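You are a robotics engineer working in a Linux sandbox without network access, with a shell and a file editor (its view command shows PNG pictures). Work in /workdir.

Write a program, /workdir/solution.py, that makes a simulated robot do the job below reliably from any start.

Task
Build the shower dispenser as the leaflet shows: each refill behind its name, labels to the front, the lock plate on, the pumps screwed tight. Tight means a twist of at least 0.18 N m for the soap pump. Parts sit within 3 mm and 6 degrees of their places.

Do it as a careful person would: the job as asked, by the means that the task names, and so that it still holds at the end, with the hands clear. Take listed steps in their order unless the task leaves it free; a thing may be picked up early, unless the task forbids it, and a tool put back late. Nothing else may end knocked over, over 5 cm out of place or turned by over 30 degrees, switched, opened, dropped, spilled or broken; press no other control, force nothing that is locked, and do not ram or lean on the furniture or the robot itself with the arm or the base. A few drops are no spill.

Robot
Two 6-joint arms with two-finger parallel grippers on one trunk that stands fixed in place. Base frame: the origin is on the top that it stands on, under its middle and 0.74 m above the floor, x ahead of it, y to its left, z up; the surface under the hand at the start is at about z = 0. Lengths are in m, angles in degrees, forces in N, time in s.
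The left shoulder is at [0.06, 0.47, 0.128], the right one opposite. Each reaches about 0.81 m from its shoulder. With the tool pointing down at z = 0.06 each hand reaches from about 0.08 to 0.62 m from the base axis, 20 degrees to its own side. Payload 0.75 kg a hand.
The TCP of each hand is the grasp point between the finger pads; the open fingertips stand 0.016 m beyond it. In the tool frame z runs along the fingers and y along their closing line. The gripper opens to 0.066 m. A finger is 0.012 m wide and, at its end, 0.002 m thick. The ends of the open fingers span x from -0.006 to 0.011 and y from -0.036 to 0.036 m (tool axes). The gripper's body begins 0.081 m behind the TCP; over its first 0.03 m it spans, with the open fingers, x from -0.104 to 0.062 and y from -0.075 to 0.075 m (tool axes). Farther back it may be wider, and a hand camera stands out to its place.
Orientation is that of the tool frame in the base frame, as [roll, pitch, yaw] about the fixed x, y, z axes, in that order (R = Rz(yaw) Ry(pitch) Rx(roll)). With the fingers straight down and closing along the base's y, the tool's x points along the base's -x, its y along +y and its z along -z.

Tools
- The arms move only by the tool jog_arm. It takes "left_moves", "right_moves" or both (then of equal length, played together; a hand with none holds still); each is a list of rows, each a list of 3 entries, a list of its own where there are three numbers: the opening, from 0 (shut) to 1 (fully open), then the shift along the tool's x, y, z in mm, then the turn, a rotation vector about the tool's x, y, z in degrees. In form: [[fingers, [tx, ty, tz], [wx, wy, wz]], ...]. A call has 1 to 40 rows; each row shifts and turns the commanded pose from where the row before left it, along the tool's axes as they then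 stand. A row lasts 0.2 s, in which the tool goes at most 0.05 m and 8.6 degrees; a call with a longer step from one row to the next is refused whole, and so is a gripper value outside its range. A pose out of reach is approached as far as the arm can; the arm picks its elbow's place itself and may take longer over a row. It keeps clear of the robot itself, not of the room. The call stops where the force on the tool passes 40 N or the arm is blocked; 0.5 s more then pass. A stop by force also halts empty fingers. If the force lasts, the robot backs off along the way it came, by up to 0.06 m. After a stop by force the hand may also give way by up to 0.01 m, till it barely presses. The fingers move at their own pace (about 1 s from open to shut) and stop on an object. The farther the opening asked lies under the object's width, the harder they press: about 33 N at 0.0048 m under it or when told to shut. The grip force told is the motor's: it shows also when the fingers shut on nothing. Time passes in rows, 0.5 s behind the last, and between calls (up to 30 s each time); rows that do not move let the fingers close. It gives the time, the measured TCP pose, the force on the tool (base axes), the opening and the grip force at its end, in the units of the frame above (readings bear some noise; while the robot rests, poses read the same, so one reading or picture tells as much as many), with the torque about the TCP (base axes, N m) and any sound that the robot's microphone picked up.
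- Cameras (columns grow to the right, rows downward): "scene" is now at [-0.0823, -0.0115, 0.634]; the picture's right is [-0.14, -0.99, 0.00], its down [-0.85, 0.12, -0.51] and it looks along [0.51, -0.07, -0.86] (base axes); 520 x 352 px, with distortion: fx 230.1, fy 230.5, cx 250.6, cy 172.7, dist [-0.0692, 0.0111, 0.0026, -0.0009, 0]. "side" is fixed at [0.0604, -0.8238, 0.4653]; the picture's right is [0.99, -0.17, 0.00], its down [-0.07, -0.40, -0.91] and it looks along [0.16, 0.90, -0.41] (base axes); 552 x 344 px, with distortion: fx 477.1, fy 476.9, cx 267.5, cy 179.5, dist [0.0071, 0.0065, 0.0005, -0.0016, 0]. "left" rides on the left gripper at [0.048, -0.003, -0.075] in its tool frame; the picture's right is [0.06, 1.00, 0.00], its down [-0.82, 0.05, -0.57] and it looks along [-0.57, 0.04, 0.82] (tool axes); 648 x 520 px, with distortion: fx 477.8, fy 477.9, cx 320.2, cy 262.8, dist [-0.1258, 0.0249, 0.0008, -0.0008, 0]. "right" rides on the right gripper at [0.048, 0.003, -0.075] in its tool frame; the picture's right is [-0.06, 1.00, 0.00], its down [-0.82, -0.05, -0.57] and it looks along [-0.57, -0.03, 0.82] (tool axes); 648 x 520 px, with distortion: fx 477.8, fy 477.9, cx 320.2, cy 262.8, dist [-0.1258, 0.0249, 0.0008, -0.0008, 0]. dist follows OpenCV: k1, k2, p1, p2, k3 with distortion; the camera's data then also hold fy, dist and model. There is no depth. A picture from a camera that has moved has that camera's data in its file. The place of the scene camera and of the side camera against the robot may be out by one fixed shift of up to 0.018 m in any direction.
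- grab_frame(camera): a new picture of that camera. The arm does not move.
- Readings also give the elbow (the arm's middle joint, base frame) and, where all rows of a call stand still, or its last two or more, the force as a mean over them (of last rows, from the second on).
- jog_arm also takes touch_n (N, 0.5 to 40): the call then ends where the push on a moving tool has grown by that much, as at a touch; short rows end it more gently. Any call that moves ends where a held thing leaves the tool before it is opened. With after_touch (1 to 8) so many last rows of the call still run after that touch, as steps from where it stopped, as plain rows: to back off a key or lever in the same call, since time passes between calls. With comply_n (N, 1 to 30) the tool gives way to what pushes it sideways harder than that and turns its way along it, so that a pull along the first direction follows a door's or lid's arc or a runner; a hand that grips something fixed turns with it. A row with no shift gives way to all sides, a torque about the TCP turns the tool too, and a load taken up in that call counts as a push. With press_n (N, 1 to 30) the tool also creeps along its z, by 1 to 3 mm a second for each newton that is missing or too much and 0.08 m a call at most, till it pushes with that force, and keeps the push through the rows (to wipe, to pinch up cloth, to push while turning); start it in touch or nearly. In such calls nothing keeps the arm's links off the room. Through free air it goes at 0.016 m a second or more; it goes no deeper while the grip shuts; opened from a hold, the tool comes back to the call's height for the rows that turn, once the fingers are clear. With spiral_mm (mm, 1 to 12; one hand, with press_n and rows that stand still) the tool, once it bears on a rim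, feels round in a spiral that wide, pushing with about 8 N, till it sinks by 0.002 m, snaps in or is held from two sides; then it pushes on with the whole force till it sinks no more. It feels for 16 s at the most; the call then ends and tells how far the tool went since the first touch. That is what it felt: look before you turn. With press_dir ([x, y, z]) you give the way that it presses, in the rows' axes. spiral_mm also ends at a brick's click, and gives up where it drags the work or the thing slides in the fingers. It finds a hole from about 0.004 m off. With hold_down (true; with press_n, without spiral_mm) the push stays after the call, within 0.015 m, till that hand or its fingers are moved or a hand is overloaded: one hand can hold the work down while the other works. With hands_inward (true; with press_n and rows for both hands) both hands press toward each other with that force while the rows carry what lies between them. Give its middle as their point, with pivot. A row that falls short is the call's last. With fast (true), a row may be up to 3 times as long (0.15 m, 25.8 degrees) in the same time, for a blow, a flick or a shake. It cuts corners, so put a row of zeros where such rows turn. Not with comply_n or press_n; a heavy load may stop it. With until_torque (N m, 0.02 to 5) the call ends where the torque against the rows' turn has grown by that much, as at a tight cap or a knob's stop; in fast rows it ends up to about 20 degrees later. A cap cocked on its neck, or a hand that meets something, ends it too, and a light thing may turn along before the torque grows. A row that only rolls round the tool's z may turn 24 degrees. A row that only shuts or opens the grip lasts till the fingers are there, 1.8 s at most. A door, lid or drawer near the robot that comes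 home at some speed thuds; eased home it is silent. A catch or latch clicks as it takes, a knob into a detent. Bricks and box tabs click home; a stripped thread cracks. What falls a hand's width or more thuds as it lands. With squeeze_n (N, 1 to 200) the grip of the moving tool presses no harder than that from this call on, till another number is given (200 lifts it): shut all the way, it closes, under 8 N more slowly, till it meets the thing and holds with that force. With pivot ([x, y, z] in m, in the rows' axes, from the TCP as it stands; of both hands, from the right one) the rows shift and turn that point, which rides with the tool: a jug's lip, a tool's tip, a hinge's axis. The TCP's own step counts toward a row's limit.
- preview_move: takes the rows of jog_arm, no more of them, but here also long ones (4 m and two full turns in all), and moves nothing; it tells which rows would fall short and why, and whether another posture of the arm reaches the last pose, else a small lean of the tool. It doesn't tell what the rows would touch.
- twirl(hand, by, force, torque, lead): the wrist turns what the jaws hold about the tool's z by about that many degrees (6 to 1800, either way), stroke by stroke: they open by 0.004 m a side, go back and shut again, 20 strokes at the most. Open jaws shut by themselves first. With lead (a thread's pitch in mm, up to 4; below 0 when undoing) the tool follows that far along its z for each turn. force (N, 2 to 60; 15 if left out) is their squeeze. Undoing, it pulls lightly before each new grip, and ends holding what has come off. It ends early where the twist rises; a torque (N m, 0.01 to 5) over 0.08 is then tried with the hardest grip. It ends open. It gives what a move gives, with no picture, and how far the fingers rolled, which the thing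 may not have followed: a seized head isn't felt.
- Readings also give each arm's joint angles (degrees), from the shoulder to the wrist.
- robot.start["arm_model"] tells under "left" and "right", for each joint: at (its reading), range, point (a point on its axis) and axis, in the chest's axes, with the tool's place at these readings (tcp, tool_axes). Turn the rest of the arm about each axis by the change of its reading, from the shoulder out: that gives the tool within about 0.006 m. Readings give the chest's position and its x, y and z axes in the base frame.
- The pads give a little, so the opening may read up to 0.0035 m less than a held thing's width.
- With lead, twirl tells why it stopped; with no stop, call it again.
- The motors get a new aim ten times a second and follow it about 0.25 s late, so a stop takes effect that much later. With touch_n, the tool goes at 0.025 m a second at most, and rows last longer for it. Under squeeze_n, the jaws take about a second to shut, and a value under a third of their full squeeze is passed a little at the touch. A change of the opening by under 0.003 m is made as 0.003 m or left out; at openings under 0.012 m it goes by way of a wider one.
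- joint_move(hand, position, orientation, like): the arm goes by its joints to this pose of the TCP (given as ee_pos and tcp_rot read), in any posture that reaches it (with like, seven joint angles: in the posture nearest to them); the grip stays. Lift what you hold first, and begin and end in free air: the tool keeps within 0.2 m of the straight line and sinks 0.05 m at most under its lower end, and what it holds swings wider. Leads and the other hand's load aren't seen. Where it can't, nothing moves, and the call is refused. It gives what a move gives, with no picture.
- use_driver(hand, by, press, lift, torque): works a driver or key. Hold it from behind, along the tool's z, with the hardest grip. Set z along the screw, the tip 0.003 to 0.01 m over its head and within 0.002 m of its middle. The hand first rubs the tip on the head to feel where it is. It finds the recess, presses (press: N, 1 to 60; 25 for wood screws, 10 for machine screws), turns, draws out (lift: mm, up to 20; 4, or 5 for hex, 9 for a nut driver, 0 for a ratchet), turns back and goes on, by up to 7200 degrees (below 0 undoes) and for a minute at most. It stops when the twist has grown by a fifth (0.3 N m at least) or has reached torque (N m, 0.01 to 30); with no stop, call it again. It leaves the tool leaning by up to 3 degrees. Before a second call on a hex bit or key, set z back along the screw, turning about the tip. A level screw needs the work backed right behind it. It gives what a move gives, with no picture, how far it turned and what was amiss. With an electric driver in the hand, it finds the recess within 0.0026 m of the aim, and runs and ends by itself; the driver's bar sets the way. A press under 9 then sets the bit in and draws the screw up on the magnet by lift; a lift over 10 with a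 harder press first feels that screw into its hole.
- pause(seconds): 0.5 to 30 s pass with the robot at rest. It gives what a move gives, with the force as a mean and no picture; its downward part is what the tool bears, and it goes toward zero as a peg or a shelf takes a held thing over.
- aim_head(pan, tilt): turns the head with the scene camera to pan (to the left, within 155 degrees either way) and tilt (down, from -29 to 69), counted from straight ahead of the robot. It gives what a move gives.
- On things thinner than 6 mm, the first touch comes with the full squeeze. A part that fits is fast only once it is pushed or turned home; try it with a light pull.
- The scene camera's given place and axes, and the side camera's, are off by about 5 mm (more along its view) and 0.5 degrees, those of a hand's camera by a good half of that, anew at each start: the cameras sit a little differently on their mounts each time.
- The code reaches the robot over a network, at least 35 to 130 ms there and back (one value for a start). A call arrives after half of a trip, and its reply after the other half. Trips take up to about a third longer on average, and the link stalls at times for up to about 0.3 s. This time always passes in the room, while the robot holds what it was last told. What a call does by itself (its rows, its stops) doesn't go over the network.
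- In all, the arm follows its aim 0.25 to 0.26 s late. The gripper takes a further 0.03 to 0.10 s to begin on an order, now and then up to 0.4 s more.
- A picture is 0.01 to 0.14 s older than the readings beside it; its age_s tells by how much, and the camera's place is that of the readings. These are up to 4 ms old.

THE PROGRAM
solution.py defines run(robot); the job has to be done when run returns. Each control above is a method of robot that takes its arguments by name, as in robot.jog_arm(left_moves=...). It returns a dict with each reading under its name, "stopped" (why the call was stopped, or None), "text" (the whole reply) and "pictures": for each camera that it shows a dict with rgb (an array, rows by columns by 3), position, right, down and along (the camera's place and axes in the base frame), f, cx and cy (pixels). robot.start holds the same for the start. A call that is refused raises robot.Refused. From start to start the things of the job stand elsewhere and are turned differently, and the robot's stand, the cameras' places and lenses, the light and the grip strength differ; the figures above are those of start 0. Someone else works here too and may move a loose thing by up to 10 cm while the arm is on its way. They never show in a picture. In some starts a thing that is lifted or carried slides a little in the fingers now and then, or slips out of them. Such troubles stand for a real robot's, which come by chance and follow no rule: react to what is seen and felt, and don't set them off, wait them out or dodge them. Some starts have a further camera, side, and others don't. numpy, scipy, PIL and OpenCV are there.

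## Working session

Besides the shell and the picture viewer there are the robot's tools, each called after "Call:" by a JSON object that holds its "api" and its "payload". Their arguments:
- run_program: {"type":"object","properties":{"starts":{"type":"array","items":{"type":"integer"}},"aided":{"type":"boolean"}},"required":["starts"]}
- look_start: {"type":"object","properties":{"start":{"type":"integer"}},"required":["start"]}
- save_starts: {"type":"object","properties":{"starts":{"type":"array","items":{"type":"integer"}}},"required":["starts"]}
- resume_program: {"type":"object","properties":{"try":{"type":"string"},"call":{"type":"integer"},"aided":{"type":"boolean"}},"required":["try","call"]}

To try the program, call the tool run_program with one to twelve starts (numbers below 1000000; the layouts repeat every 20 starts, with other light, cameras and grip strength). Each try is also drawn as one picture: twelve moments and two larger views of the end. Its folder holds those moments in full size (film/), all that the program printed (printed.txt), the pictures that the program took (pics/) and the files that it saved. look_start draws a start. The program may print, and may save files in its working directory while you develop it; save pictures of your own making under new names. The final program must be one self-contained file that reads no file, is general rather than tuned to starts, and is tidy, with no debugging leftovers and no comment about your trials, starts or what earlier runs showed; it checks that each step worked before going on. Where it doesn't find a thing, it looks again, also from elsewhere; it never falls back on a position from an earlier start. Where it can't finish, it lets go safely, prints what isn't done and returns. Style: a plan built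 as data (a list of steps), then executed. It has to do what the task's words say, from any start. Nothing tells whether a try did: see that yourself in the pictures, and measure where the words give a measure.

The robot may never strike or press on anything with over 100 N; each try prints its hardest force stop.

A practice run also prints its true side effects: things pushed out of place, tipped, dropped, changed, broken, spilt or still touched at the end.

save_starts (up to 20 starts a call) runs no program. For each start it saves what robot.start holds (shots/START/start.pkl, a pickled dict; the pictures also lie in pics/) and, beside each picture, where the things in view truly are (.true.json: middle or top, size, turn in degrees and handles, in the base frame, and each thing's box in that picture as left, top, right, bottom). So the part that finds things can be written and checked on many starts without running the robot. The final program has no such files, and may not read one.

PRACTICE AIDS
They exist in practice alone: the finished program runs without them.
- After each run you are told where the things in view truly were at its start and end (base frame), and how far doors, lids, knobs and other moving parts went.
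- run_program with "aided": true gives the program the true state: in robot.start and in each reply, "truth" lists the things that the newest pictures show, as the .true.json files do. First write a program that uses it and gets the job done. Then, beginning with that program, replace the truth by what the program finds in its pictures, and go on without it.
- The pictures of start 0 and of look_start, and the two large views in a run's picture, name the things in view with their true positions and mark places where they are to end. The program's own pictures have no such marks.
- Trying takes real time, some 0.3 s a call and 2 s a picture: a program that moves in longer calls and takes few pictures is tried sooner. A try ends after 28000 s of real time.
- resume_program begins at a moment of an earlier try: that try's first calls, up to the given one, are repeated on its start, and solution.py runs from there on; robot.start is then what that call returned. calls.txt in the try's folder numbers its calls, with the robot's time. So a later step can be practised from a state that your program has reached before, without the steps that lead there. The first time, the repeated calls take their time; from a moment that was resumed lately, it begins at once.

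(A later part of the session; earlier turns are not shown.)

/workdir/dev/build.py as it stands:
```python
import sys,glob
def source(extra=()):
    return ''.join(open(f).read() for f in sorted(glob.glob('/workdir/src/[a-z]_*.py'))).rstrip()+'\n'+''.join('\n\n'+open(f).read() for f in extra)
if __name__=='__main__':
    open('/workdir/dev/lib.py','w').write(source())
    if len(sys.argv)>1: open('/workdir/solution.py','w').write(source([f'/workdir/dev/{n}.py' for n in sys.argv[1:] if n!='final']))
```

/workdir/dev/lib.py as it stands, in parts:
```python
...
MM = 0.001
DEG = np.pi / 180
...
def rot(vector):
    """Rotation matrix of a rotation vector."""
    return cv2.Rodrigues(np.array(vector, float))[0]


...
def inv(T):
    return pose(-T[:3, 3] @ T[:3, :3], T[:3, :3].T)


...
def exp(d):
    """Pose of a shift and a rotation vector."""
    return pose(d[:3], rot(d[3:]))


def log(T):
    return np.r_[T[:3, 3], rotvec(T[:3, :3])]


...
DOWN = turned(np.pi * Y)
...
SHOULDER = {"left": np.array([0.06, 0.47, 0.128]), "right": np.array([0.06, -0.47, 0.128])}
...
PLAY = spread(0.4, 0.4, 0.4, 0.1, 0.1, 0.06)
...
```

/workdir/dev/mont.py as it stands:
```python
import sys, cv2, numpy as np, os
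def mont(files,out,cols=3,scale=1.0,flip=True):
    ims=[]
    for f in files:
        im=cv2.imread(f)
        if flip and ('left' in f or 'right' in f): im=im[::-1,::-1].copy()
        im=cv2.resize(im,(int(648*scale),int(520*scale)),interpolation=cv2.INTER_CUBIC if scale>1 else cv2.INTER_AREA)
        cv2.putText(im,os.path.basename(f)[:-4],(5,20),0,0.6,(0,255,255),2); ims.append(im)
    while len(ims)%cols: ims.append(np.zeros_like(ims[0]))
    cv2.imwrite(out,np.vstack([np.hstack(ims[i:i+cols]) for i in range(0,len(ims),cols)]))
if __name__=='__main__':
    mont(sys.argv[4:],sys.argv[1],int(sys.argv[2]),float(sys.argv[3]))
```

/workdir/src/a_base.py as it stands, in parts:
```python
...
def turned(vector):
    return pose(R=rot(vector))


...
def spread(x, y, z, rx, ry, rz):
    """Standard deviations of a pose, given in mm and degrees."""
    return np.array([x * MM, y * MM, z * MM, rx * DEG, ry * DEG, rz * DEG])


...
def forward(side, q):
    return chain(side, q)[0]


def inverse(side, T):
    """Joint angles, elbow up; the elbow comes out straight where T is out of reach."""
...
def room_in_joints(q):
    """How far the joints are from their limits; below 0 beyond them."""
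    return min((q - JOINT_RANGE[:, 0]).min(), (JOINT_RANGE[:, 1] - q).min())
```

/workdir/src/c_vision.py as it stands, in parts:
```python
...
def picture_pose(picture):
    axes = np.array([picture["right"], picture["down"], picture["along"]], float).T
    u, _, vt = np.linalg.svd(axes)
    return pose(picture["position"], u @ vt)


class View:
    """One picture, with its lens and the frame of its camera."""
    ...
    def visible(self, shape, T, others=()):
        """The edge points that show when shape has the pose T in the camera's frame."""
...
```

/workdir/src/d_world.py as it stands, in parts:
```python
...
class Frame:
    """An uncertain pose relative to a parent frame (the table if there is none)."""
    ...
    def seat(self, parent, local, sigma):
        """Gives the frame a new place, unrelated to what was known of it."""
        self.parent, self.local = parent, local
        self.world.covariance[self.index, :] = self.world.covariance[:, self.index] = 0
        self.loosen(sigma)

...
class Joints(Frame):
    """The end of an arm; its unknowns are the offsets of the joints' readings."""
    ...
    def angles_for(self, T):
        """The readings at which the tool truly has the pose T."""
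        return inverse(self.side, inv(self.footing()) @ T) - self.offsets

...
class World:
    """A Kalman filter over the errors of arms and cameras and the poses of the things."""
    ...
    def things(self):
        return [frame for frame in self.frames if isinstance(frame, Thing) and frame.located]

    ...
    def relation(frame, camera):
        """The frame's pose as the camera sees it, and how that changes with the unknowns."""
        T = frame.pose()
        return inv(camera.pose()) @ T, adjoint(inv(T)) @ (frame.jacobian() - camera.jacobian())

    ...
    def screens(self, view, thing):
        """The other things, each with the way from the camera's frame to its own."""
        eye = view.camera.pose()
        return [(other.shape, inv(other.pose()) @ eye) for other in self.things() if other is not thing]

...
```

View /workdir/tmp/a.png

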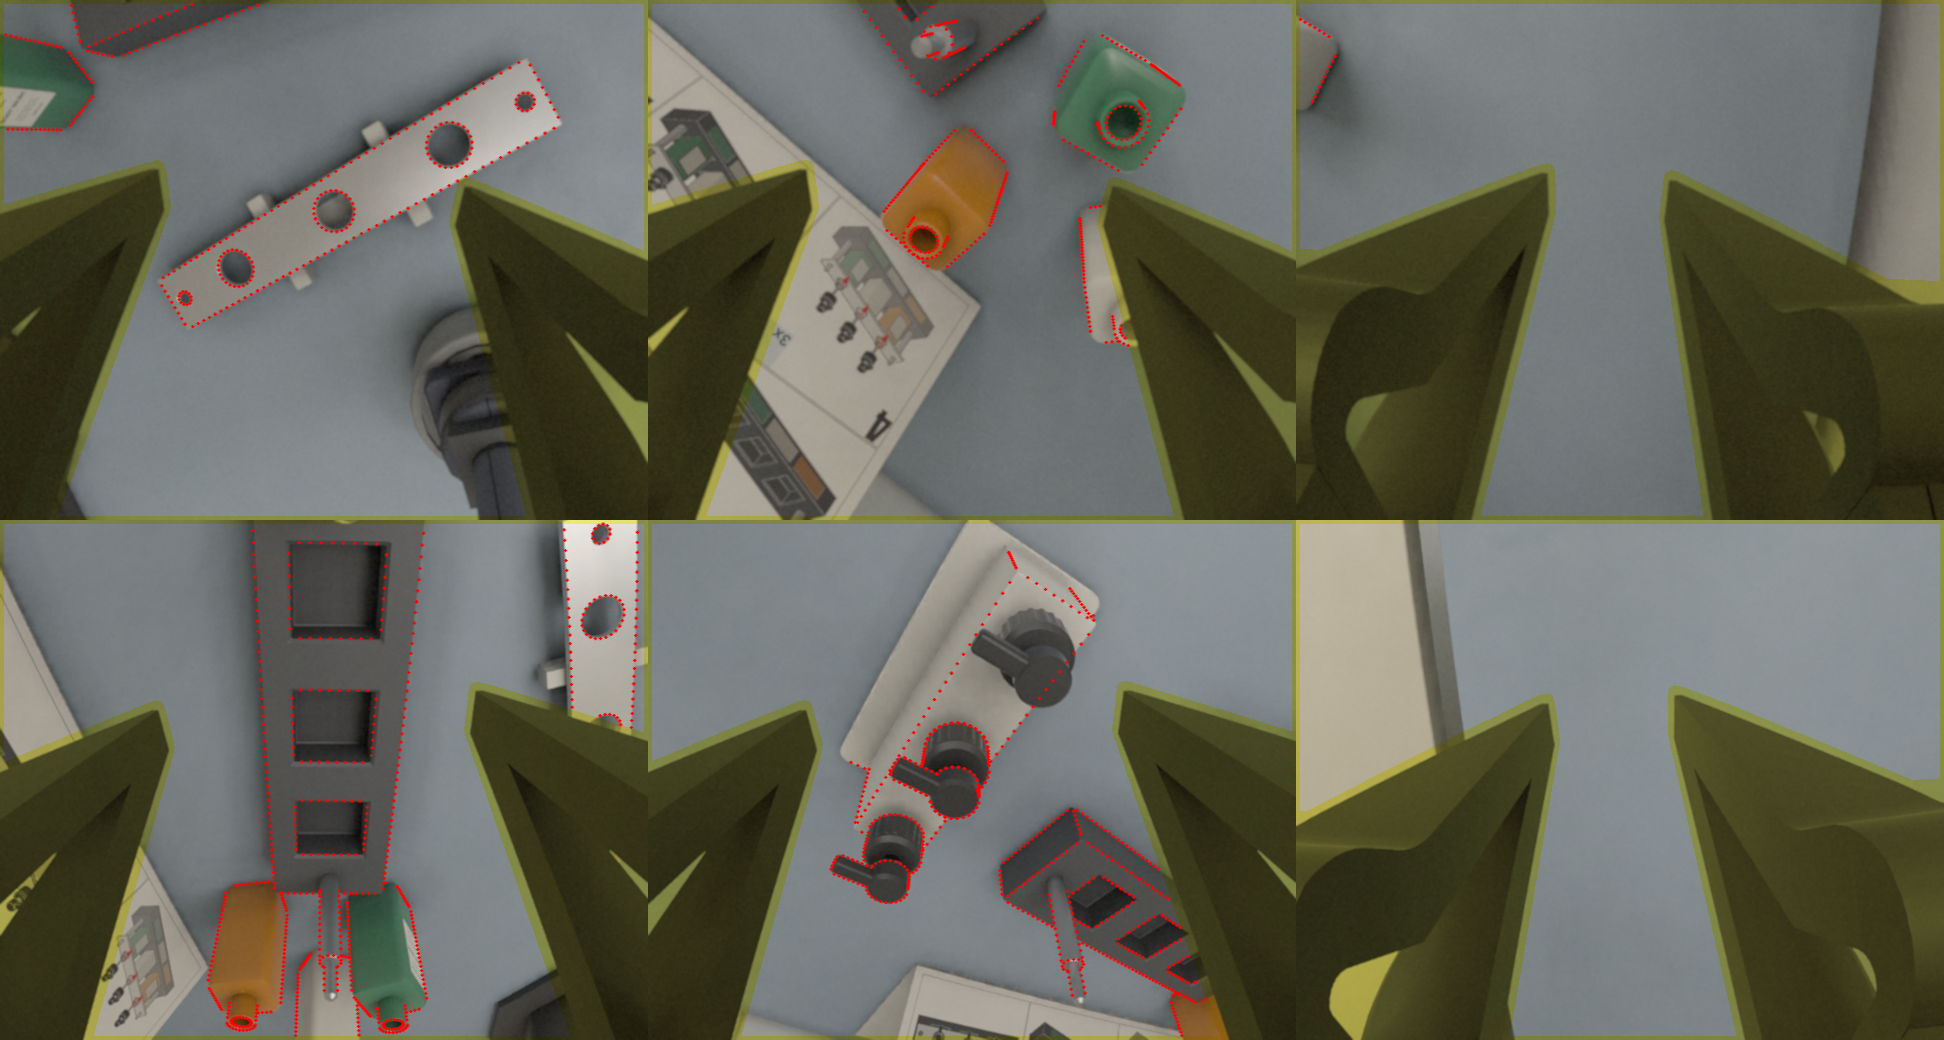

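```bash
cd /workdir/src
cat > g_arm.py <<'E'
# ---------------------------------------------------------------- moving an arm

FULL_OPENING = 0.066
SLACK = DEG * np.array([0.3, 0.55, 0.7, 0.45, 0.3, 0.4])


def tool_reading(reply, side):
    roll, pitch, yaw = DEG * np.array(reply[side + "_tcp_rot"])
    return pose(reply[side + "_ee_pos"], rot(Z * yaw) @ rot(Y * pitch) @ rot(X * roll))


class Arm:
    """Moves one arm to true poses, allowing for the sag and the friction of its joints."""

    def __init__(self, robot, world, side):
        self.robot, self.side = robot, side
        self.mount = inv(tool_reading(robot.start, side)) @ picture_pose(robot.start["pictures"][side])
        self.joints = Joints(world, side)
        self.tool = Frame(world, self.joints, np.eye(4), PLAY)
        self.camera = Frame(world, self.tool, self.mount, spread(3.5, 3.5, 3.5, 0.3, 0.3, 0.3))
        self.grip, self.slack = 1.0, SLACK.copy()
        self.note(robot.start)
        self.restart()

    def note(self, reply):
        self.reply = reply
        self.opening = reply[self.side + "_opening"]
        self.joints.angles = inverse(self.side, tool_reading(reply, self.side))
        self.tool.seat(self.joints, np.eye(4), PLAY)

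    def restart(self):
        """After the robot has given up its aim, it stands where it is."""
        self.aim, self.sag, self.sense = self.joints.angles.copy(), np.zeros(6), np.zeros(6)

    def pose(self):
        return self.tool.pose()

    def view(self):
        picture = self.robot.grab_frame(camera=self.side)["pictures"][self.side]
        self.joints.angles = inverse(self.side, picture_pose(picture) @ inv(self.mount))
        self.tool.seat(self.joints, np.eye(4), PLAY)
        return View(picture, self.camera)

    def jog(self, rows, **options):
        for first in range(0, len(rows), 40):
            self.note(self.robot.jog_arm(**{self.side + "_moves": rows[first:first + 40]}, **options))
            if self.reply["stopped"]:
                self.restart()
                return False
        return True

    def follow(self, waypoints, free=True, **options):
        """Goes through joint readings, a row each. In free air it learns the sag from where it ends."""
        start = last = self.joints.angles
        rows = []
        for q in waypoints:
            moving = abs(q - last) > 0.06 * DEG
            self.sense = np.where(moving, np.sign(q - last), self.sense)
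            last = np.where(moving, q, last)
            aim = np.where(moving, q + self.sag + self.sense * self.slack, self.aim)
            step = log(inv(forward(self.side, self.aim)) @ forward(self.side, aim))
            count = int(max(np.linalg.norm(step[:3]) / 0.045, np.linalg.norm(step[3:]) / (8 * DEG))) + 1
            for a, b in itertools.pairwise(np.linspace(self.aim, aim, count + 1)):
                step = log(inv(forward(self.side, a)) @ forward(self.side, b))
                rows.append([self.grip, (step[:3] / MM).tolist(), (step[3:] / DEG).tolist()])
            self.aim = aim
        if not self.jog(rows + [[self.grip, [0, 0, 0], [0, 0, 0]]], **options):
            return False
        if free:
            self.sag = self.aim - self.joints.angles - self.sense * self.slack
        return True

    def straight(self, goal, step=0.02, **options):
        start = self.joints.pose()
        way = log(inv(start) @ goal)
        count = int(max(np.linalg.norm(way[:3]) / step, np.linalg.norm(way[3:]) / (6 * DEG))) + 1
        shares = np.arange(1, count + 1) / count
        return self.follow([self.joints.angles_for(start @ exp(way * share)) for share in shares], **options)

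    def set_grip(self, opening, **options):
        self.grip = float(np.clip(opening / FULL_OPENING, 0, 1))
        self.jog([[self.grip, [0, 0, 0], [0, 0, 0]]] * 2, **options)


E
cat > /workdir/dev/dbg.py <<'E'
import pickle,time,traceback
np.set_printoptions(precision=2,suppress=True,linewidth=200)
OFF={'dispenser holder':(0,0,.07),'shampoo refill':(0,0,.06),'conditioner refill':(0,0,.06),'body wash refill':(0,0,.06),'lock plate':(0,0,.003),'soap pump':(0,-.0065,.058),'pump stand':(0,0,.037)}
def tpose(t):
    R=rot(Z*DEG*t['yaw']); return pose(np.array(t['centre'])-R@OFF[t['name']],R)
def md(d): return np.r_[d[:3]/MM,d[3:]/DEG]
class Logged:
    def __init__(s,robot): s.r=robot; s.start=robot.start; s.Refused=robot.Refused; s.log=[('start',{},robot.start)]; s.truth=robot.start.get('truth')
    def __getattr__(s,name):
        def f(**k):
            o=getattr(s.r,name)(**k); s.log.append((name,k,o))
            if name=='grab_frame' and 'truth' in o: s.truth=o['truth']
            if o.get('stopped'): print('  #',len(s.log)-1,name,'STOP',o['stopped'])
            for l in o.get('text','').split('\n'):
                if 'sound' in l.lower() or 'heard' in l.lower(): print('  #',len(s.log)-1,l)
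            return o
        return f
    def save(s,pics=True):
        for n,k,o in s.log:
            for p in o.get('pictures',{}).values(): p['rgb']=np.asarray(p['rgb'],np.uint8) if pics else None
        pickle.dump(s.log,open('log.pkl','wb'))
def draw(view,world,scale=1.5):
    im=(255*view.light[...,::-1]**(.6/2.2)).astype(np.uint8)
    im=cv2.resize(im,None,fx=scale,fy=scale,interpolation=cv2.INTER_CUBIC)
    for t in world.things():
        e=view.visible(t.shape,world.relation(t,view.camera)[0],world.screens(view,t))
        for u in e['pixels']: cv2.circle(im,tuple(np.round(((u+.5)*scale-.5)*8).astype(int)),8,(0,0,255),-1,cv2.LINE_AA,3)
    return im
E
cat > /workdir/dev/e4.py <<'E'
def run(robot):
    r=Logged(robot); w=World(); A={s:Arm(r,w,s) for s in SHOULDER}
    def goq(a,T):
        q1=a.joints.angles_for(T); q0=a.joints.angles
        if room_in_joints(q1)<0: print('unreach',q1/DEG); return
        n=int(abs(q1-q0).max()/(4*DEG))+1
        a.follow(list(np.linspace(q0,q1,n+1)[1:]))
    def err(a,T): 
        d=log(inv(T)@a.pose()); return np.r_[T[:3,:3]@d[:3]/MM,d[3:]/DEG]
    def rep(tag,a,T): print(tag,err(a,T),'dq',(a.joints.angles-a.joints.angles_for(T))/DEG,'sag',a.sag/DEG,a.sense.astype(int))
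    try:
        L,R=A['left'],A['right']
        goq(R,pose((.2,-.42,.3))@DOWN)
        for a,pts in ((L,[(.25,.25),(.3,.0),(.1,.2)]),(R,[(.25,-.25),(.3,-.02)])):
            s=1 if a is L else -1
            for k,(x,y) in enumerate(pts):
                T=pose((x,y,.245))@turned(Z*s*(-40+50*k)*DEG)@turned(Y*0)@DOWN
                if abs(y)<.05: T=pose((x,y,.245))@turned(X*-s*20*DEG)@turned(Z*s*-80*DEG)@DOWN
                goq(a,T); print(a.side,a.joints.angles/DEG); rep('go  ',a,T)
                for i in range(3): a.straight(T); rep('fix ',a,T)
                for d in ((0,0,-10),(0,0,-10),(0,0,-10),(2,0,0),(0,2,0),(-2,0,0),(0,-1,0),(0,0,-5),(0,0,-5),(0,0,20),(0,0,-20)):
                    T=pose(np.array(d)*MM)@T; a.straight(T); rep('%-12s'%(d,),a,T)
            goq(a,pose((.2,.42*s,.3))@DOWN)
        goq(L,pose((.28,.2,.3))@turned(X*-55*DEG)@turned(Z*90*DEG)@DOWN); 
        for yaw in (0,45,90,135):
            goq(R,pose((.28,-.12,.24))@turned(Z*yaw*DEG)@DOWN); L.view(); r.grab_frame(camera='side')
    finally: r.save()
E
cd /workdir; python dev/build.py dbg e4
```

```text
(no output)
```

Call:
{"api": "run_program", "payload": {"starts": [0], "aided": true}}

```text
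start 0: the program ran to its end; ended at 122 s after 92 calls; force stops 0; side effects: none; picture: runs/006_start0/film.png
truly, at the start (base frame, m): dispenser holder middle [0.342, -0.083, 0.07], turned 81.0 degrees; shampoo refill middle [0.343, 0.152, 0.06], turned 67.0 degrees; conditioner refill middle [0.23, 0.263, 0.06], turned 62.0 degrees; body wash refill middle [0.16, 0.169, 0.06], turned -78.0 degrees; lock plate middle [0.171, -0.106, 0.019], turned -107.0 degrees; soap pump middle [0.144, -0.335, 0.07], turned -9.0 degrees; soap pump middle [0.207, -0.346, 0.07], turned -9.0 degrees; soap pump middle [0.273, -0.356, 0.07], turned -9.0 degrees; pump stand middle [0.21, -0.338, 0.037], turned -99.0 degrees; plate rest middle [0.171, -0.106, 0.008], turned -107.0 degrees; leaflet middle [0.539, -0.061, 0.133], turned -87.0 degrees
truly, at the end (base frame, m): dispenser holder middle [0.342, -0.083, 0.07], turned 81.0 degrees; shampoo refill middle [0.343, 0.152, 0.06], turned 67.0 degrees; conditioner refill middle [0.23, 0.263, 0.06], turned 62.0 degrees; body wash refill middle [0.16, 0.169, 0.06], turned -78.0 degrees; lock plate middle [0.171, -0.106, 0.019], turned -107.0 degrees; soap pump middle [0.144, -0.335, 0.07], turned -9.0 degrees; soap pump middle [0.207, -0.346, 0.07], turned -9.0 degrees; soap pump middle [0.273, -0.356, 0.07], turned -9.0 degrees; plate rest middle [0.171, -0.106, 0.008], turned -107.0 degrees; pump stand middle [0.21, -0.338, 0.037], turned -99.0 degrees; leaflet middle [0.539, -0.061, 0.133], turned -87.0 degrees
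03] [-1 -1 -1  1  1  1]
(0, 0, -20)  [ 0.6 -0.7 -4.2  0.5  0.5 -0.3] dq [ 0.1   0.43  0.39 -0.42 -0.25 -0.15] sag [ 0.03 -0.27 -0.37  0.38  0.22  0.18] [ 1  1  1 -1 -1 -1]
right [ 57.95  19.32  62.04  10.88  81.22 -22.22]
go   [-0.3   3.1   4.5  -0.13 -0.51 -0.15] dq [ 0.11  0.39 -1.34  0.25  0.49  0.09] sag [-0.08 -0.66  0.97  0.12 -0.27  0.1 ] [ 1  1 -1  1 -1 -1]
fix  [ 0.1  -2.3  -6.5   0.04  0.98  0.13] dq [-0.    0.09  0.9  -0.38 -0.08  0.02] sag [-0.08 -0.75  0.07  0.51 -0.19  0.08] [-1 -1  1 -1 -1 -1]
fix  [-1.2   0.5   3.   -0.43 -0.33  0.14] dq [-0.06 -0.07 -0.38  0.53  0.31  0.08] sag [-0.02 -0.68  0.45 -0.02 -0.5   0.01] [-1 -1 -1  1  1 -1]
fix  [ 1.7  -0.8  -2.7   0.54  0.2  -0.2 ] dq [ 0.01 -0.05  0.53 -0.57 -0.5  -0.18] sag [-0.04 -0.63 -0.08  0.55 -0.    0.19] [ 1  1  1 -1 -1 -1]
(0, 0, -10)  [-2.    1.   -0.7  -0.66  0.08  0.07] dq [ 0.03  0.19 -0.14  0.58  0.28 -0.02] sag [-0.05 -0.82  0.06 -0.03 -0.28  0.22] [ 1 -1  1  1 -1 -1]
(0, 0, -10)  [ 1.   -0.5  -0.5   0.67 -0.01 -0.12] dq [ 0.13 -0.19  0.36 -0.67 -0.46  0.13] sag [-0.16 -0.63 -0.3   0.63  0.19  0.09] [ 1 -1  1 -1 -1 -1]
(0, 0, -10)  [-1.   -0.6  -2.9  -0.59 -0.03  0.25] dq [-0.18 -0.09  0.72  0.66 -0.38 -0.21] sag [ 0.02 -0.54 -1.02 -0.03  0.57  0.3 ] [-1  1  1  1 -1 -1]
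(2, 0, 0)    [ 1.   -1.4   7.3   0.57 -0.09 -0.41] dq [ 0.02 -0.31 -0.93 -0.57  0.9  -0.03] sag [ 0.04 -0.23 -0.09  0.54 -0.33  0.31] [-1  1 -1 -1  1 -1]
(0, 2, 0)    [-2.4   1.4  -2.2  -0.42 -0.17  0.72] dq [ 0.15 -0.03  0.51  0.45 -0.5   0.65] sag [-0.11 -0.2  -0.61  0.09  0.16 -0.34] [ 1  1  1  1 -1  1]
(-2, 0, 0)   [ 1.8  -1.1   2.    0.41  0.42 -0.57] dq [-0.04  0.19 -0.77 -0.57  0.8  -0.36] sag [-0.13 -0.39  0.16  0.66 -0.64  0.01] [ 1 -1 -1 -1  1 -1]
(0, -1, 0)   [-1.2   1.4  -3.9  -0.46 -0.06  0.63] dq [ 0.03  0.19  0.49  0.49 -0.55  0.4 ] sag [-0.13 -0.58 -0.33  0.17 -0.09 -0.39] [ 1 -1  1  1 -1  1]
(0, 0, -5)   [ 0.7  -0.9   0.2   0.37  0.01 -0.4 ] dq [ 0.02 -0.19  0.23 -0.36 -0.19 -0.29] sag [-0.12 -0.39 -0.56  0.53  0.1  -0.09] [ 1 -1  1 -1 -1 -1]
(0, 0, -5)   [-1.6   0.6   1.9  -0.46 -0.14  0.34] dq [ 0.   -0.03 -0.26  0.48  0.34  0.26] sag [-0.11 -0.36 -0.3   0.06 -0.24 -0.36] [ 1  1  1  1 -1  1]
(0, 0, 20)   [ 1.7  -0.1   2.1   0.6   0.02 -0.59] dq [ 0.06  0.05 -0.5  -0.61  0.21 -0.32] sag [-0.16 -0.4   0.2   0.67 -0.45 -0.04] [ 1  1 -1 -1  1  1]
(0, 0, -20)  [-2.    1.5  -2.2  -0.59 -0.11 -0.03] dq [ 0.06  0.15  0.25  0.62 -0.27 -0.24] sag [-0.16 -0.51 -0.05  0.05 -0.19  0.2 ] [ 1 -1  1  1 -1 -1]
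```

```bash
cd /workdir; cat runs/006_start0/printed.txt; ls runs/006_start0/pics; python dev/mont.py tmp/a.png 4 0.75 runs/006_start0/pics/*left* runs/006_start0/pics/*side*
```

```text
left [-48.92 -13.43 101.51  -0.15  91.6   -8.82]
go   [-0.4  1.7 -1.   0.2 -0.3  0.1] dq [ 0.26 -0.51  0.68 -0.15 -0.5   0.36] sag [-0.26  0.51 -0.68  0.16  0.5  -0.36] [ 1 -1  1  0 -1  1]
fix  [ 1.3  0.6  0.1 -0.3  0.4 -0.4] dq [ 0.11  0.36 -0.37  0.23  0.45 -0.28] sag [-0.38  0.14 -0.31 -0.07  0.05 -0.08] [-1  1 -1  1  1 -1]
fix  [-2.1 -1.2 -0.   0.6 -0.5  0.5] dq [-0.11 -0.47  0.46 -0.52 -0.57  0.37] sag [-0.26  0.61 -0.77  0.45  0.62 -0.46] [-1 -1  1 -1 -1  1]
fix  [ 2.   0.5  0.4 -0.5  0.3 -0.3] dq [ 0.06  0.42 -0.49  0.44  0.44 -0.22] sag [-0.32  0.19 -0.28  0.    0.18 -0.23] [ 1  1 -1  1  1 -1]
(0, 0, -10)  [-2.1 -0.1 -0.   0.6 -0.1  0.1] dq [ 0.07 -0.37  0.36 -0.58 -0.18  0.17] sag [-0.34  0.56 -0.64  0.58  0.36 -0.4 ] [ 1 -1  1 -1 -1  1]
(0, 0, -10)  [ 1.6  0.5 -1.5 -0.8 -0.   0.1] dq [-0.24  0.22  0.08  0.79 -0.17 -0.17] sag [-0.1   0.34 -0.72 -0.21  0.53 -0.24] [-1  1  1  1 -1 -1]
(0, 0, -10)  [-2.1 -1.1  2.   0.6  0.1  0.2] dq [-0.04 -0.12 -0.26 -0.61  0.39  0.2 ] sag [-0.06  0.46 -0.45  0.4   0.14 -0.44] [ 1 -1  1 -1 -1  1]
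(2, 0, 0)    [ 1.9  1.5 -1.6 -0.3  0.  -0.2] dq [ 0.27  0.07  0.23  0.3  -0.26  0.05] sag [-0.33  0.39 -0.71  0.1   0.4  -0.49] [ 1  1  1  1 -1  1]
(0, 2, 0)    [-2.7  0.6  1.8  0.5  0.1 -0.2] dq [ 0.03 -0.43  0.07 -0.51  0.38 -0.14] sag [-0.35  0.81 -0.82  0.61  0.02 -0.34] [ 1 -1  1 -1  1  1]
(-2, 0, 0)   [ 2.8  0.5 -1.8 -0.5  0.1 -0.2] dq [ 0.15  0.41 -0.06  0.48 -0.18 -0.08] sag [-0.5   0.4  -0.77  0.13  0.21 -0.26] [-1  1  1  1 -1 -1]
(0, -1, 0)   [-1.8 -2.   4.   0.7 -0.2  0. ] dq [-0.07 -0.18 -0.59 -0.66  0.46 -0.04] sag [-0.43  0.58 -0.18  0.79 -0.25 -0.18] [-1 -1 -1 -1  1 -1]
(0, 0, -5)   [ 2.2  2.  -3.4 -0.7 -0.2 -0. ] dq [ 0.09 -0.01  0.67  0.73 -0.74  0.02] sag [-0.52  0.6  -0.85  0.07  0.49 -0.24] [ 1  1  1  1 -1 -1]
(0, 0, -5)   [-1.3 -2.3 -1.4  0.4  0.6 -0. ] dq [-0.15  0.54 -0.25 -0.49  0.24 -0.11] sag [-0.36  0.06 -0.59  0.56  0.25 -0.11] [-1  1  1 -1 -1 -1]
(0, 0, 20)   [ 0.6  1.4  5.2 -0.5 -0.6  0.6] dq [-0.13 -0.49 -0.52  0.58  0.49  0.46] sag [-0.23  0.54 -0.07 -0.02 -0.24 -0.56] [ 1 -1 -1  1  1  1]
(0, 0, -20)  [-0.7 -1.6 -4.   0.7  0.1 -0.6] dq [ 0.17  0.21  0.57 -0.71 -0.79 -0.35] sag [-0.41  0.33 -0.64  0.69  0.55 -0.22] [ 1  1  1 -1 -1 -1]
left [-59.54  23.58  56.23  -9.77  82.78  20.46]
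go   [-0.8  -3.1  -0.5  -0.31  0.    0.31] dq [-0.4   0.47 -0.66  0.41  0.01 -0.15] sag [-0.01 -0.13  0.01  0.27  0.54 -0.06] [-1  1 -1 -1 -1  1]
fix  [-1.7  -0.4  -7.    0.29  1.1   0.24] dq [-0.24  0.58  0.2   0.17  0.32  0.13] sag [ 0.23 -0.72 -0.18  0.1   0.23 -0.19] [ 1 -1  1 -1 -1  1]
fix  [ 0.5   0.4   3.7   0.09 -0.55 -0.5 ] dq [ 0.19 -0.29 -0.13 -0.32 -0.04 -0.36] sag [ 0.05 -0.43 -0.05  0.43  0.27  0.17] [ 1 -1 -1 -1 -1 -1]
fix  [ 2.2   2.7  -1.   -0.84  0.39  0.19] dq [ 0.01 -0.28  0.53  0.92 -0.16  0.13] sag [ 0.03 -0.14 -0.58 -0.5   0.39  0.04] [-1  1  1  1 -1  1]
(0, 0, -10)  [-2.2  -1.    3.2   0.66 -0.2   0.23] dq [-0.    0.09 -0.69 -0.68  0.63  0.22] sag [ 0.05 -0.23  0.11  0.18 -0.24 -0.18] [-1 -1  1 -1 -1  1]
(0, 0, -10)  [ 1.   -0.4  -2.1  -0.21  0.18  0.01] dq [-0.03  0.24 -0.02  0.27 -0.12 -0.03] sag [ 0.07 -0.47  0.12 -0.08 -0.12 -0.16] [-1 -1  1  1 -1  1]
(0, 0, -10)  [-0.8   0.   -0.9   0.36  0.18 -0.08] dq [ 0.03  0.13 -0.05 -0.29  0.23  0.03] sag [ 0.01 -0.6   0.18  0.21 -0.35 -0.19] [-1 -1  1 -1 -1  1]
(2, 0, 0)    [ 2.1  -1.1   4.7  -0.77 -0.59  0.44] dq [-0.07 -0.11 -0.61  0.56 -0.14  0.12] sag [ 0.08 -0.48  0.79 -0.35 -0.16 -0.3 ] [ 1  1 -1  1 -1  1]
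(0, 2, 0)    [-3.2   1.9  -6.2   0.69  0.56 -0.3 ] dq [-0.02 -0.22  1.44 -0.49 -0.41  0.02] sag [ 0.1  -0.26 -0.65  0.14  0.26 -0.38] [ 1 -1  1 -1 -1  1]
(-2, 0, 0)   [ 2.2   0.4   1.5  -0.58 -0.04 -0.44] dq [ 0.03  0.01 -0.31  0.54  0.05 -0.59] sag [ 0.07 -0.25 -0.34 -0.4   0.2   0.21] [-1 -1 -1  1  1 -1]
(0, -1, 0)   [-1.9  -1.2   3.9   0.59 -0.3   0.33] dq [ 0.    0.04 -0.71 -0.65  0.61  0.36] sag [ 0.07 -0.28  0.38  0.25 -0.45 -0.14] [-1  1 -1 -1  1  1]
(0, 0, -5)   [ 2.2   1.9  -5.7  -0.71  0.67 -0.3 ] dq [-0.02  0.11  0.74  0.9  -0.49 -0.4 ] sag [ 0.09 -0.4  -0.37 -0.65  0.03  0.26] [-1 -1  1  1 -1 -1]
(0, 0, -5)   [-2.5  -0.9   0.3   0.63 -0.11  0.13] dq [-0.06 -0.01  0.01 -0.63  0.13  0.24] sag [ 0.12 -0.39 -0.37 -0.02 -0.1   0.02] [-1 -1  1 -1 -1  1]
(0, 0, 20)   [ 0.8   0.6   4.5  -0.47 -0.31  0.14] dq [-0.02 -0.29 -0.35  0.36  0.17 -0.07] sag [ 0.09 -0.09 -0.02 -0.39 -0.27  0.09] [-1  1 -1  1  1 -1]
(0, 0, -20)  [-2.4  -1.3  -3.6   0.53 -0.21  0.13] dq [-0.1  -0.04  0.82 -0.6  -0.77  0.35] sag [ 0.17 -0.11 -0.84  0.21  0.51 -0.26] [-1 -1  1 -1 -1  1]
left [ -81.74  -17.15  104.08    1.15   92.43 -142.28]
go   [ 2.8   3.2   3.6   1.3  -0.21 -0.6 ] dq [-0.16 -0.9   0.14  1.15  0.13 -0.71] sag [ 0.33  0.79 -0.97 -0.94  0.38  0.44] [-1 -1  1  1  1 -1]
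fix  [-2.3 -4.5  1.  -0.2  0.7  0.3] dq [-0.18  0.5  -0.65 -0.59 -0.28  0.1 ] sag [ 0.51  0.29 -0.32 -0.35  0.65  0.35] [ 1  1 -1 -1 -1  1]
fix  [ 1.3  3.8 -0.3 -0.  -0.7 -0.1] dq [ 0.07 -0.31  0.34  0.44  0.52 -0.01] sag [ 0.44  0.6  -0.67 -0.78  0.14  0.36] [ 1 -1  1  1  1 -1]
fix  [-1.  -3.7  0.2 -0.3  0.7 -0.2] dq [ 0.17  0.42 -0.42 -0.67 -0.36 -0.06] sag [ 0.27  0.18 -0.25 -0.11  0.5   0.4 ] [-1  1 -1 -1 -1 -1]
(0, 0, -10)  [ 2.5  2.2  0.8  0.7 -0.3 -0.2] dq [ 0.05 -0.47  0.27  0.74 -0.   -0.14] sag [ 0.22  0.64 -0.52 -0.85  0.51  0.49] [-1 -1  1  1 -1 -1]
(0, 0, -10)  [-2.5 -1.3 -2.1 -0.8 -0.1  0.2] dq [-0.15  0.57 -0.11 -0.56  0.12  0.07] sag [ 0.42  0.08 -0.41 -0.28  0.38  0.42] [-1  1  1 -1 -1  1]
(0, 0, -10)  [ 1.8  1.1  2.   0.6 -0.1 -0.3] dq [ 0.02 -0.37 -0.04  0.53  0.12 -0.31] sag [ 0.4   0.45 -0.36 -0.82  0.26  0.73] [ 1 -1  1  1 -1 -1]
(2, 0, 0)    [-1.8 -0.4 -2.5 -0.8  0.3  0.6] dq [ 0.2   0.24  0.27 -0.81 -0.22  0.86] sag [ 0.2   0.21 -0.62 -0.01  0.48 -0.13] [ 1  1  1 -1 -1  1]
(0, 2, 0)    [ 2.4  2.1  0.5  0.5 -0.8 -0.5] dq [-0.08 -0.12  0.02  0.89  0.42 -0.63] sag [ 0.28  0.33 -0.64 -0.9   0.06  0.5 ] [-1 -1  1  1  1 -1]
(-2, 0, 0)   [-1.7 -1.9 -0.9 -0.4  0.9  0.4] dq [ 0.23  0.02  0.16 -0.88 -0.63  0.69] sag [ 0.05  0.31 -0.83 -0.02  0.69 -0.19] [-1  1  1 -1 -1  1]
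(0, -1, 0)   [ 2.7  0.2  2.3  0.6 -0.6 -0.3] dq [-0.05  0.08 -0.51  0.84  0.53 -0.39] sag [ 0.1   0.23 -0.32 -0.86  0.16  0.2 ] [-1  1 -1  1  1 -1]
(0, 0, -5)   [-2.8 -1.1 -2.2 -0.5  0.5  0.2] dq [-0.1   0.11  0.32 -0.71 -0.51  0.16] sag [ 0.15  0.13 -0.65 -0.15  0.67  0.04] [-1  1  1 -1 -1  1]
(0, 0, -5)   [ 2.1  1.2  0.2  0.4 -0.7 -0.1] dq [-0.07  0.03 -0.06  0.75  0.33 -0.24] sag [ 0.23  0.14 -0.59 -0.9   0.34  0.28] [ 1  1  1  1 -1 -1]
(0, 0, 20)   [-2.5  1.2  5.1 -0.2  0.9  0. ] dq [ 0.04 -0.69 -0.35 -0.72  0.46  0.05] sag [ 0.18  0.83 -0.24 -0.19 -0.12  0.22] [ 1 -1 -1 -1  1  1]
(0, 0, -20)  [ 2.6  0.1 -3.4  0.2 -0.8  0. ] dq [ 0.06  0.45  0.24  0.66 -0.19 -0.  ] sag [ 0.16  0.38 -0.48 -0.85  0.07  0.28] [ 1  1  1  1 -1  1]
right [ 50.41 -12.06 100.25  -0.64  91.62  10.09]
go   [ 0.4  6.7 -1.4  0.6 -0.3 -0.3] dq [ 1.22  0.87 -0.58 -0.64 -0.48  0.91] sag [-0.08 -0.04 -0.03  0.28  0.48  0.02] [ 1  1 -1 -1 -1 -1]
fix  [-4.4 -1.  -0.  -0.5  0.6 -0.3] dq [ 0.13 -0.34  0.34  0.59  0.52 -0.15] sag [-0.2   0.31 -0.37 -0.3  -0.04  0.17] [-1 -1  1  1  1 -1]
fix  [ 5.   0.9  0.8  0.7 -0.5  0.6] dq [-0.1   0.5  -0.64 -0.77 -0.24  0.48] sag [-0.1  -0.19  0.27  0.47  0.2  -0.31] [-1  1 -1 -1 -1  1]
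fix  [-4.5 -1.7 -0.7 -0.7  0.7 -0.2] dq [-0.1  -0.42  0.54  0.8   0.46 -0.26] sag [-0.01  0.22 -0.27 -0.33 -0.26 -0.05] [ 1 -1  1  1  1 -1]
(0, 0, -10)  [ 3.6  0.7 -1.2  0.8 -0.2  0.2] dq [ 0.12  0.5  -0.25 -0.82 -0.31  0.32] sag [-0.12 -0.27 -0.02  0.49  0.05 -0.36] [ 1  1  1 -1 -1  1]
(0, 0, -10)  [-2.6  0.4  1.6 -0.5 -0.1 -0.3] dq [ 0.11 -0.39  0.07  0.48  0.14 -0.2 ] sag [-0.23  0.11 -0.09  0.01 -0.09 -0.16] [-1 -1  1  1 -1 -1]
(0, 0, -10)  [ 2.5 -1.7 -1.9  0.5  0.   0.3] dq [-0.25  0.14  0.23 -0.49 -0.29  0.08] sag [ 0.02 -0.03 -0.32  0.51  0.2  -0.24] [-1  1  1 -1 -1  1]
(2, 0, 0)    [-1.   2.   2.  -0.5  0.3 -0.2] dq [ 0.04  0.28 -0.66  0.54  0.6  -0.19] sag [ 0.03 -0.31  0.34 -0.03 -0.39 -0.05] [-1  1 -1  1  1 -1]
(0, 2, 0)    [ 0.6 -1.9 -4.6  0.5  0.1 -0.1] dq [-0.01 -0.02  0.9  -0.48 -0.7  -0.07] sag [ 0.03 -0.3  -0.56  0.45  0.31  0.02] [ 1  1  1 -1 -1  1]
(-2, 0, 0)   [-2.2  0.5  6.3 -0.7 -0.7 -0.1] dq [-0.   -0.79 -0.44  0.58  0.42 -0.14] sag [ 0.04  0.49 -0.12 -0.13 -0.11  0.15] [ 1 -1 -1  1  1  1]
(0, -1, 0)   [ 2.  -0.1 -5.1  0.6  0.4  0.1] dq [ 0.05  0.62  0.37 -0.53 -0.5   0.19] sag [-0.01 -0.13 -0.5   0.4   0.39 -0.04] [-1  1  1 -1 -1  1]
(0, 0, -5)   [-2.4  0.8  2.1 -0.7 -0.2 -0. ] dq [ 0.01 -0.41  0.    0.66  0.1  -0.04] sag [ 0.03  0.28 -0.5  -0.26  0.29 -0.  ] [-1 -1  1  1 -1 -1]
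(0, 0, -5)   [ 2.3 -1.  -1.7  0.7  0.3 -0.5] dq [-0.03  0.44 -0.1  -0.65  0.07 -0.47] sag [ 0.06 -0.16 -0.4   0.38  0.23  0.42] [-1  1  1 -1 -1 -1]
(0, 0, 20)   [-0.7  0.7  3.8 -0.5 -0.4  0.5] dq [-0.1  -0.32 -0.42  0.43  0.25  0.39] sag [ 0.13  0.16  0.02 -0.04 -0.03  0.03] [-1 -1 -1  1  1  1]
(0, 0, -20)  [ 0.6 -0.7 -4.2  0.5  0.5 -0.3] dq [ 0.1   0.43  0.39 -0.42 -0.25 -0.15] sag [ 0.03 -0.27 -0.37  0.38  0.22  0.18] [ 1  1  1 -1 -1 -1]
right [ 57.95  19.32  62.04  10.88  81.22 -22.22]
go   [-0.3   3.1   4.5  -0.13 -0.51 -0.15] dq [ 0.11  0.39 -1.34  0.25  0.49  0.09] sag [-0.08 -0.66  0.97  0.12 -0.27  0.1 ] [ 1  1 -1  1 -1 -1]
fix  [ 0.1  -2.3  -6.5   0.04  0.98  0.13] dq [-0.    0.09  0.9  -0.38 -0.08  0.02] sag [-0.08 -0.75  0.07  0.51 -0.19  0.08] [-1 -1  1 -1 -1 -1]
fix  [-1.2   0.5   3.   -0.43 -0.33  0.14] dq [-0.06 -0.07 -0.38  0.53  0.31  0.08] sag [-0.02 -0.68  0.45 -0.02 -0.5   0.01] [-1 -1 -1  1  1 -1]
fix  [ 1.7  -0.8  -2.7   0.54  0.2  -0.2 ] dq [ 0.01 -0.05  0.53 -0.57 -0.5  -0.18] sag [-0.04 -0.63 -0.08  0.55 -0.    0.19] [ 1  1  1 -1 -1 -1]
(0, 0, -10)  [-2.    1.   -0.7  -0.66  0.08  0.07] dq [ 0.03  0.19 -0.14  0.58  0.28 -0.02] sag [-0.05 -0.82  0.06 -0.03 -0.28  0.22] [ 1 -1  1  1 -1 -1]
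(0, 0, -10)  [ 1.   -0.5  -0.5   0.67 -0.01 -0.12] dq [ 0.13 -0.19  0.36 -0.67 -0.46  0.13] sag [-0.16 -0.63 -0.3   0.63  0.19  0.09] [ 1 -1  1 -1 -1 -1]
(0, 0, -10)  [-1.   -0.6  -2.9  -0.59 -0.03  0.25] dq [-0.18 -0.09  0.72  0.66 -0.38 -0.21] sag [ 0.02 -0.54 -1.02 -0.03  0.57  0.3 ] [-1  1  1  1 -1 -1]
(2, 0, 0)    [ 1.   -1.4   7.3   0.57 -0.09 -0.41] dq [ 0.02 -0.31 -0.93 -0.57  0.9  -0.03] sag [ 0.04 -0.23 -0.09  0.54 -0.33  0.31] [-1  1 -1 -1  1 -1]
(0, 2, 0)    [-2.4   1.4  -2.2  -0.42 -0.17  0.72] dq [ 0.15 -0.03  0.51  0.45 -0.5   0.65] sag [-0.11 -0.2  -0.61  0.09  0.16 -0.34] [ 1  1  1  1 -1  1]
(-2, 0, 0)   [ 1.8  -1.1   2.    0.41  0.42 -0.57] dq [-0.04  0.19 -0.77 -0.57  0.8  -0.36] sag [-0.13 -0.39  0.16  0.66 -0.64  0.01] [ 1 -1 -1 -1  1 -1]
(0, -1, 0)   [-1.2   1.4  -3.9  -0.46 -0.06  0.63] dq [ 0.03  0.19  0.49  0.49 -0.55  0.4 ] sag [-0.13 -0.58 -0.33  0.17 -0.09 -0.39] [ 1 -1  1  1 -1  1]
(0, 0, -5)   [ 0.7  -0.9   0.2   0.37  0.01 -0.4 ] dq [ 0.02 -0.19  0.23 -0.36 -0.19 -0.29] sag [-0.12 -0.39 -0.56  0.53  0.1  -0.09] [ 1 -1  1 -1 -1 -1]
(0, 0, -5)   [-1.6   0.6   1.9  -0.46 -0.14  0.34] dq [ 0.   -0.03 -0.26  0.48  0.34  0.26] sag [-0.11 -0.36 -0.3   0.06 -0.24 -0.36] [ 1  1  1  1 -1  1]
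(0, 0, 20)   [ 1.7  -0.1   2.1   0.6   0.02 -0.59] dq [ 0.06  0.05 -0.5  -0.61  0.21 -0.32] sag [-0.16 -0.4   0.2   0.67 -0.45 -0.04] [ 1  1 -1 -1  1  1]
(0, 0, -20)  [-2.    1.5  -2.2  -0.59 -0.11 -0.03] dq [ 0.06  0.15  0.25  0.62 -0.27 -0.24] sag [-0.16 -0.51 -0.05  0.05 -0.19  0.2 ] [ 1 -1  1  1 -1 -1]
000_left.json
000_left.png
000_right.json
000_right.png
000_scene.json
000_scene.png
000_side.json
000_side.png
099_left.json
099_left.png
100_side.json
100_side.png
103_left.json
103_left.png
104_side.json
104_side.png
106_left.json
106_left.png
107_side.json
107_side.png
110_left.json
110_left.png
111_side.json
111_side.pngTraceback (most recent call last):
  File "/workdir/dev/mont.py", line 12, in <module>
    mont(sys.argv[4:],sys.argv[1],int(sys.argv[2]),float(sys.argv[3]))
    ~~~~^^^^^^^^^^^^^^^^^^^^^^^^^^^^^^^^^^^^^^^^^^^^^^^^^^^^^^^^^^^^^^
  File "/workdir/dev/mont.py", line 6, in mont
    if flip and ('left' in f or 'right' in f): im=im[::-1,::-1].copy()
                                                  ~~^^^^^^^^^^^
TypeError: 'NoneType' object is not subscriptable
```

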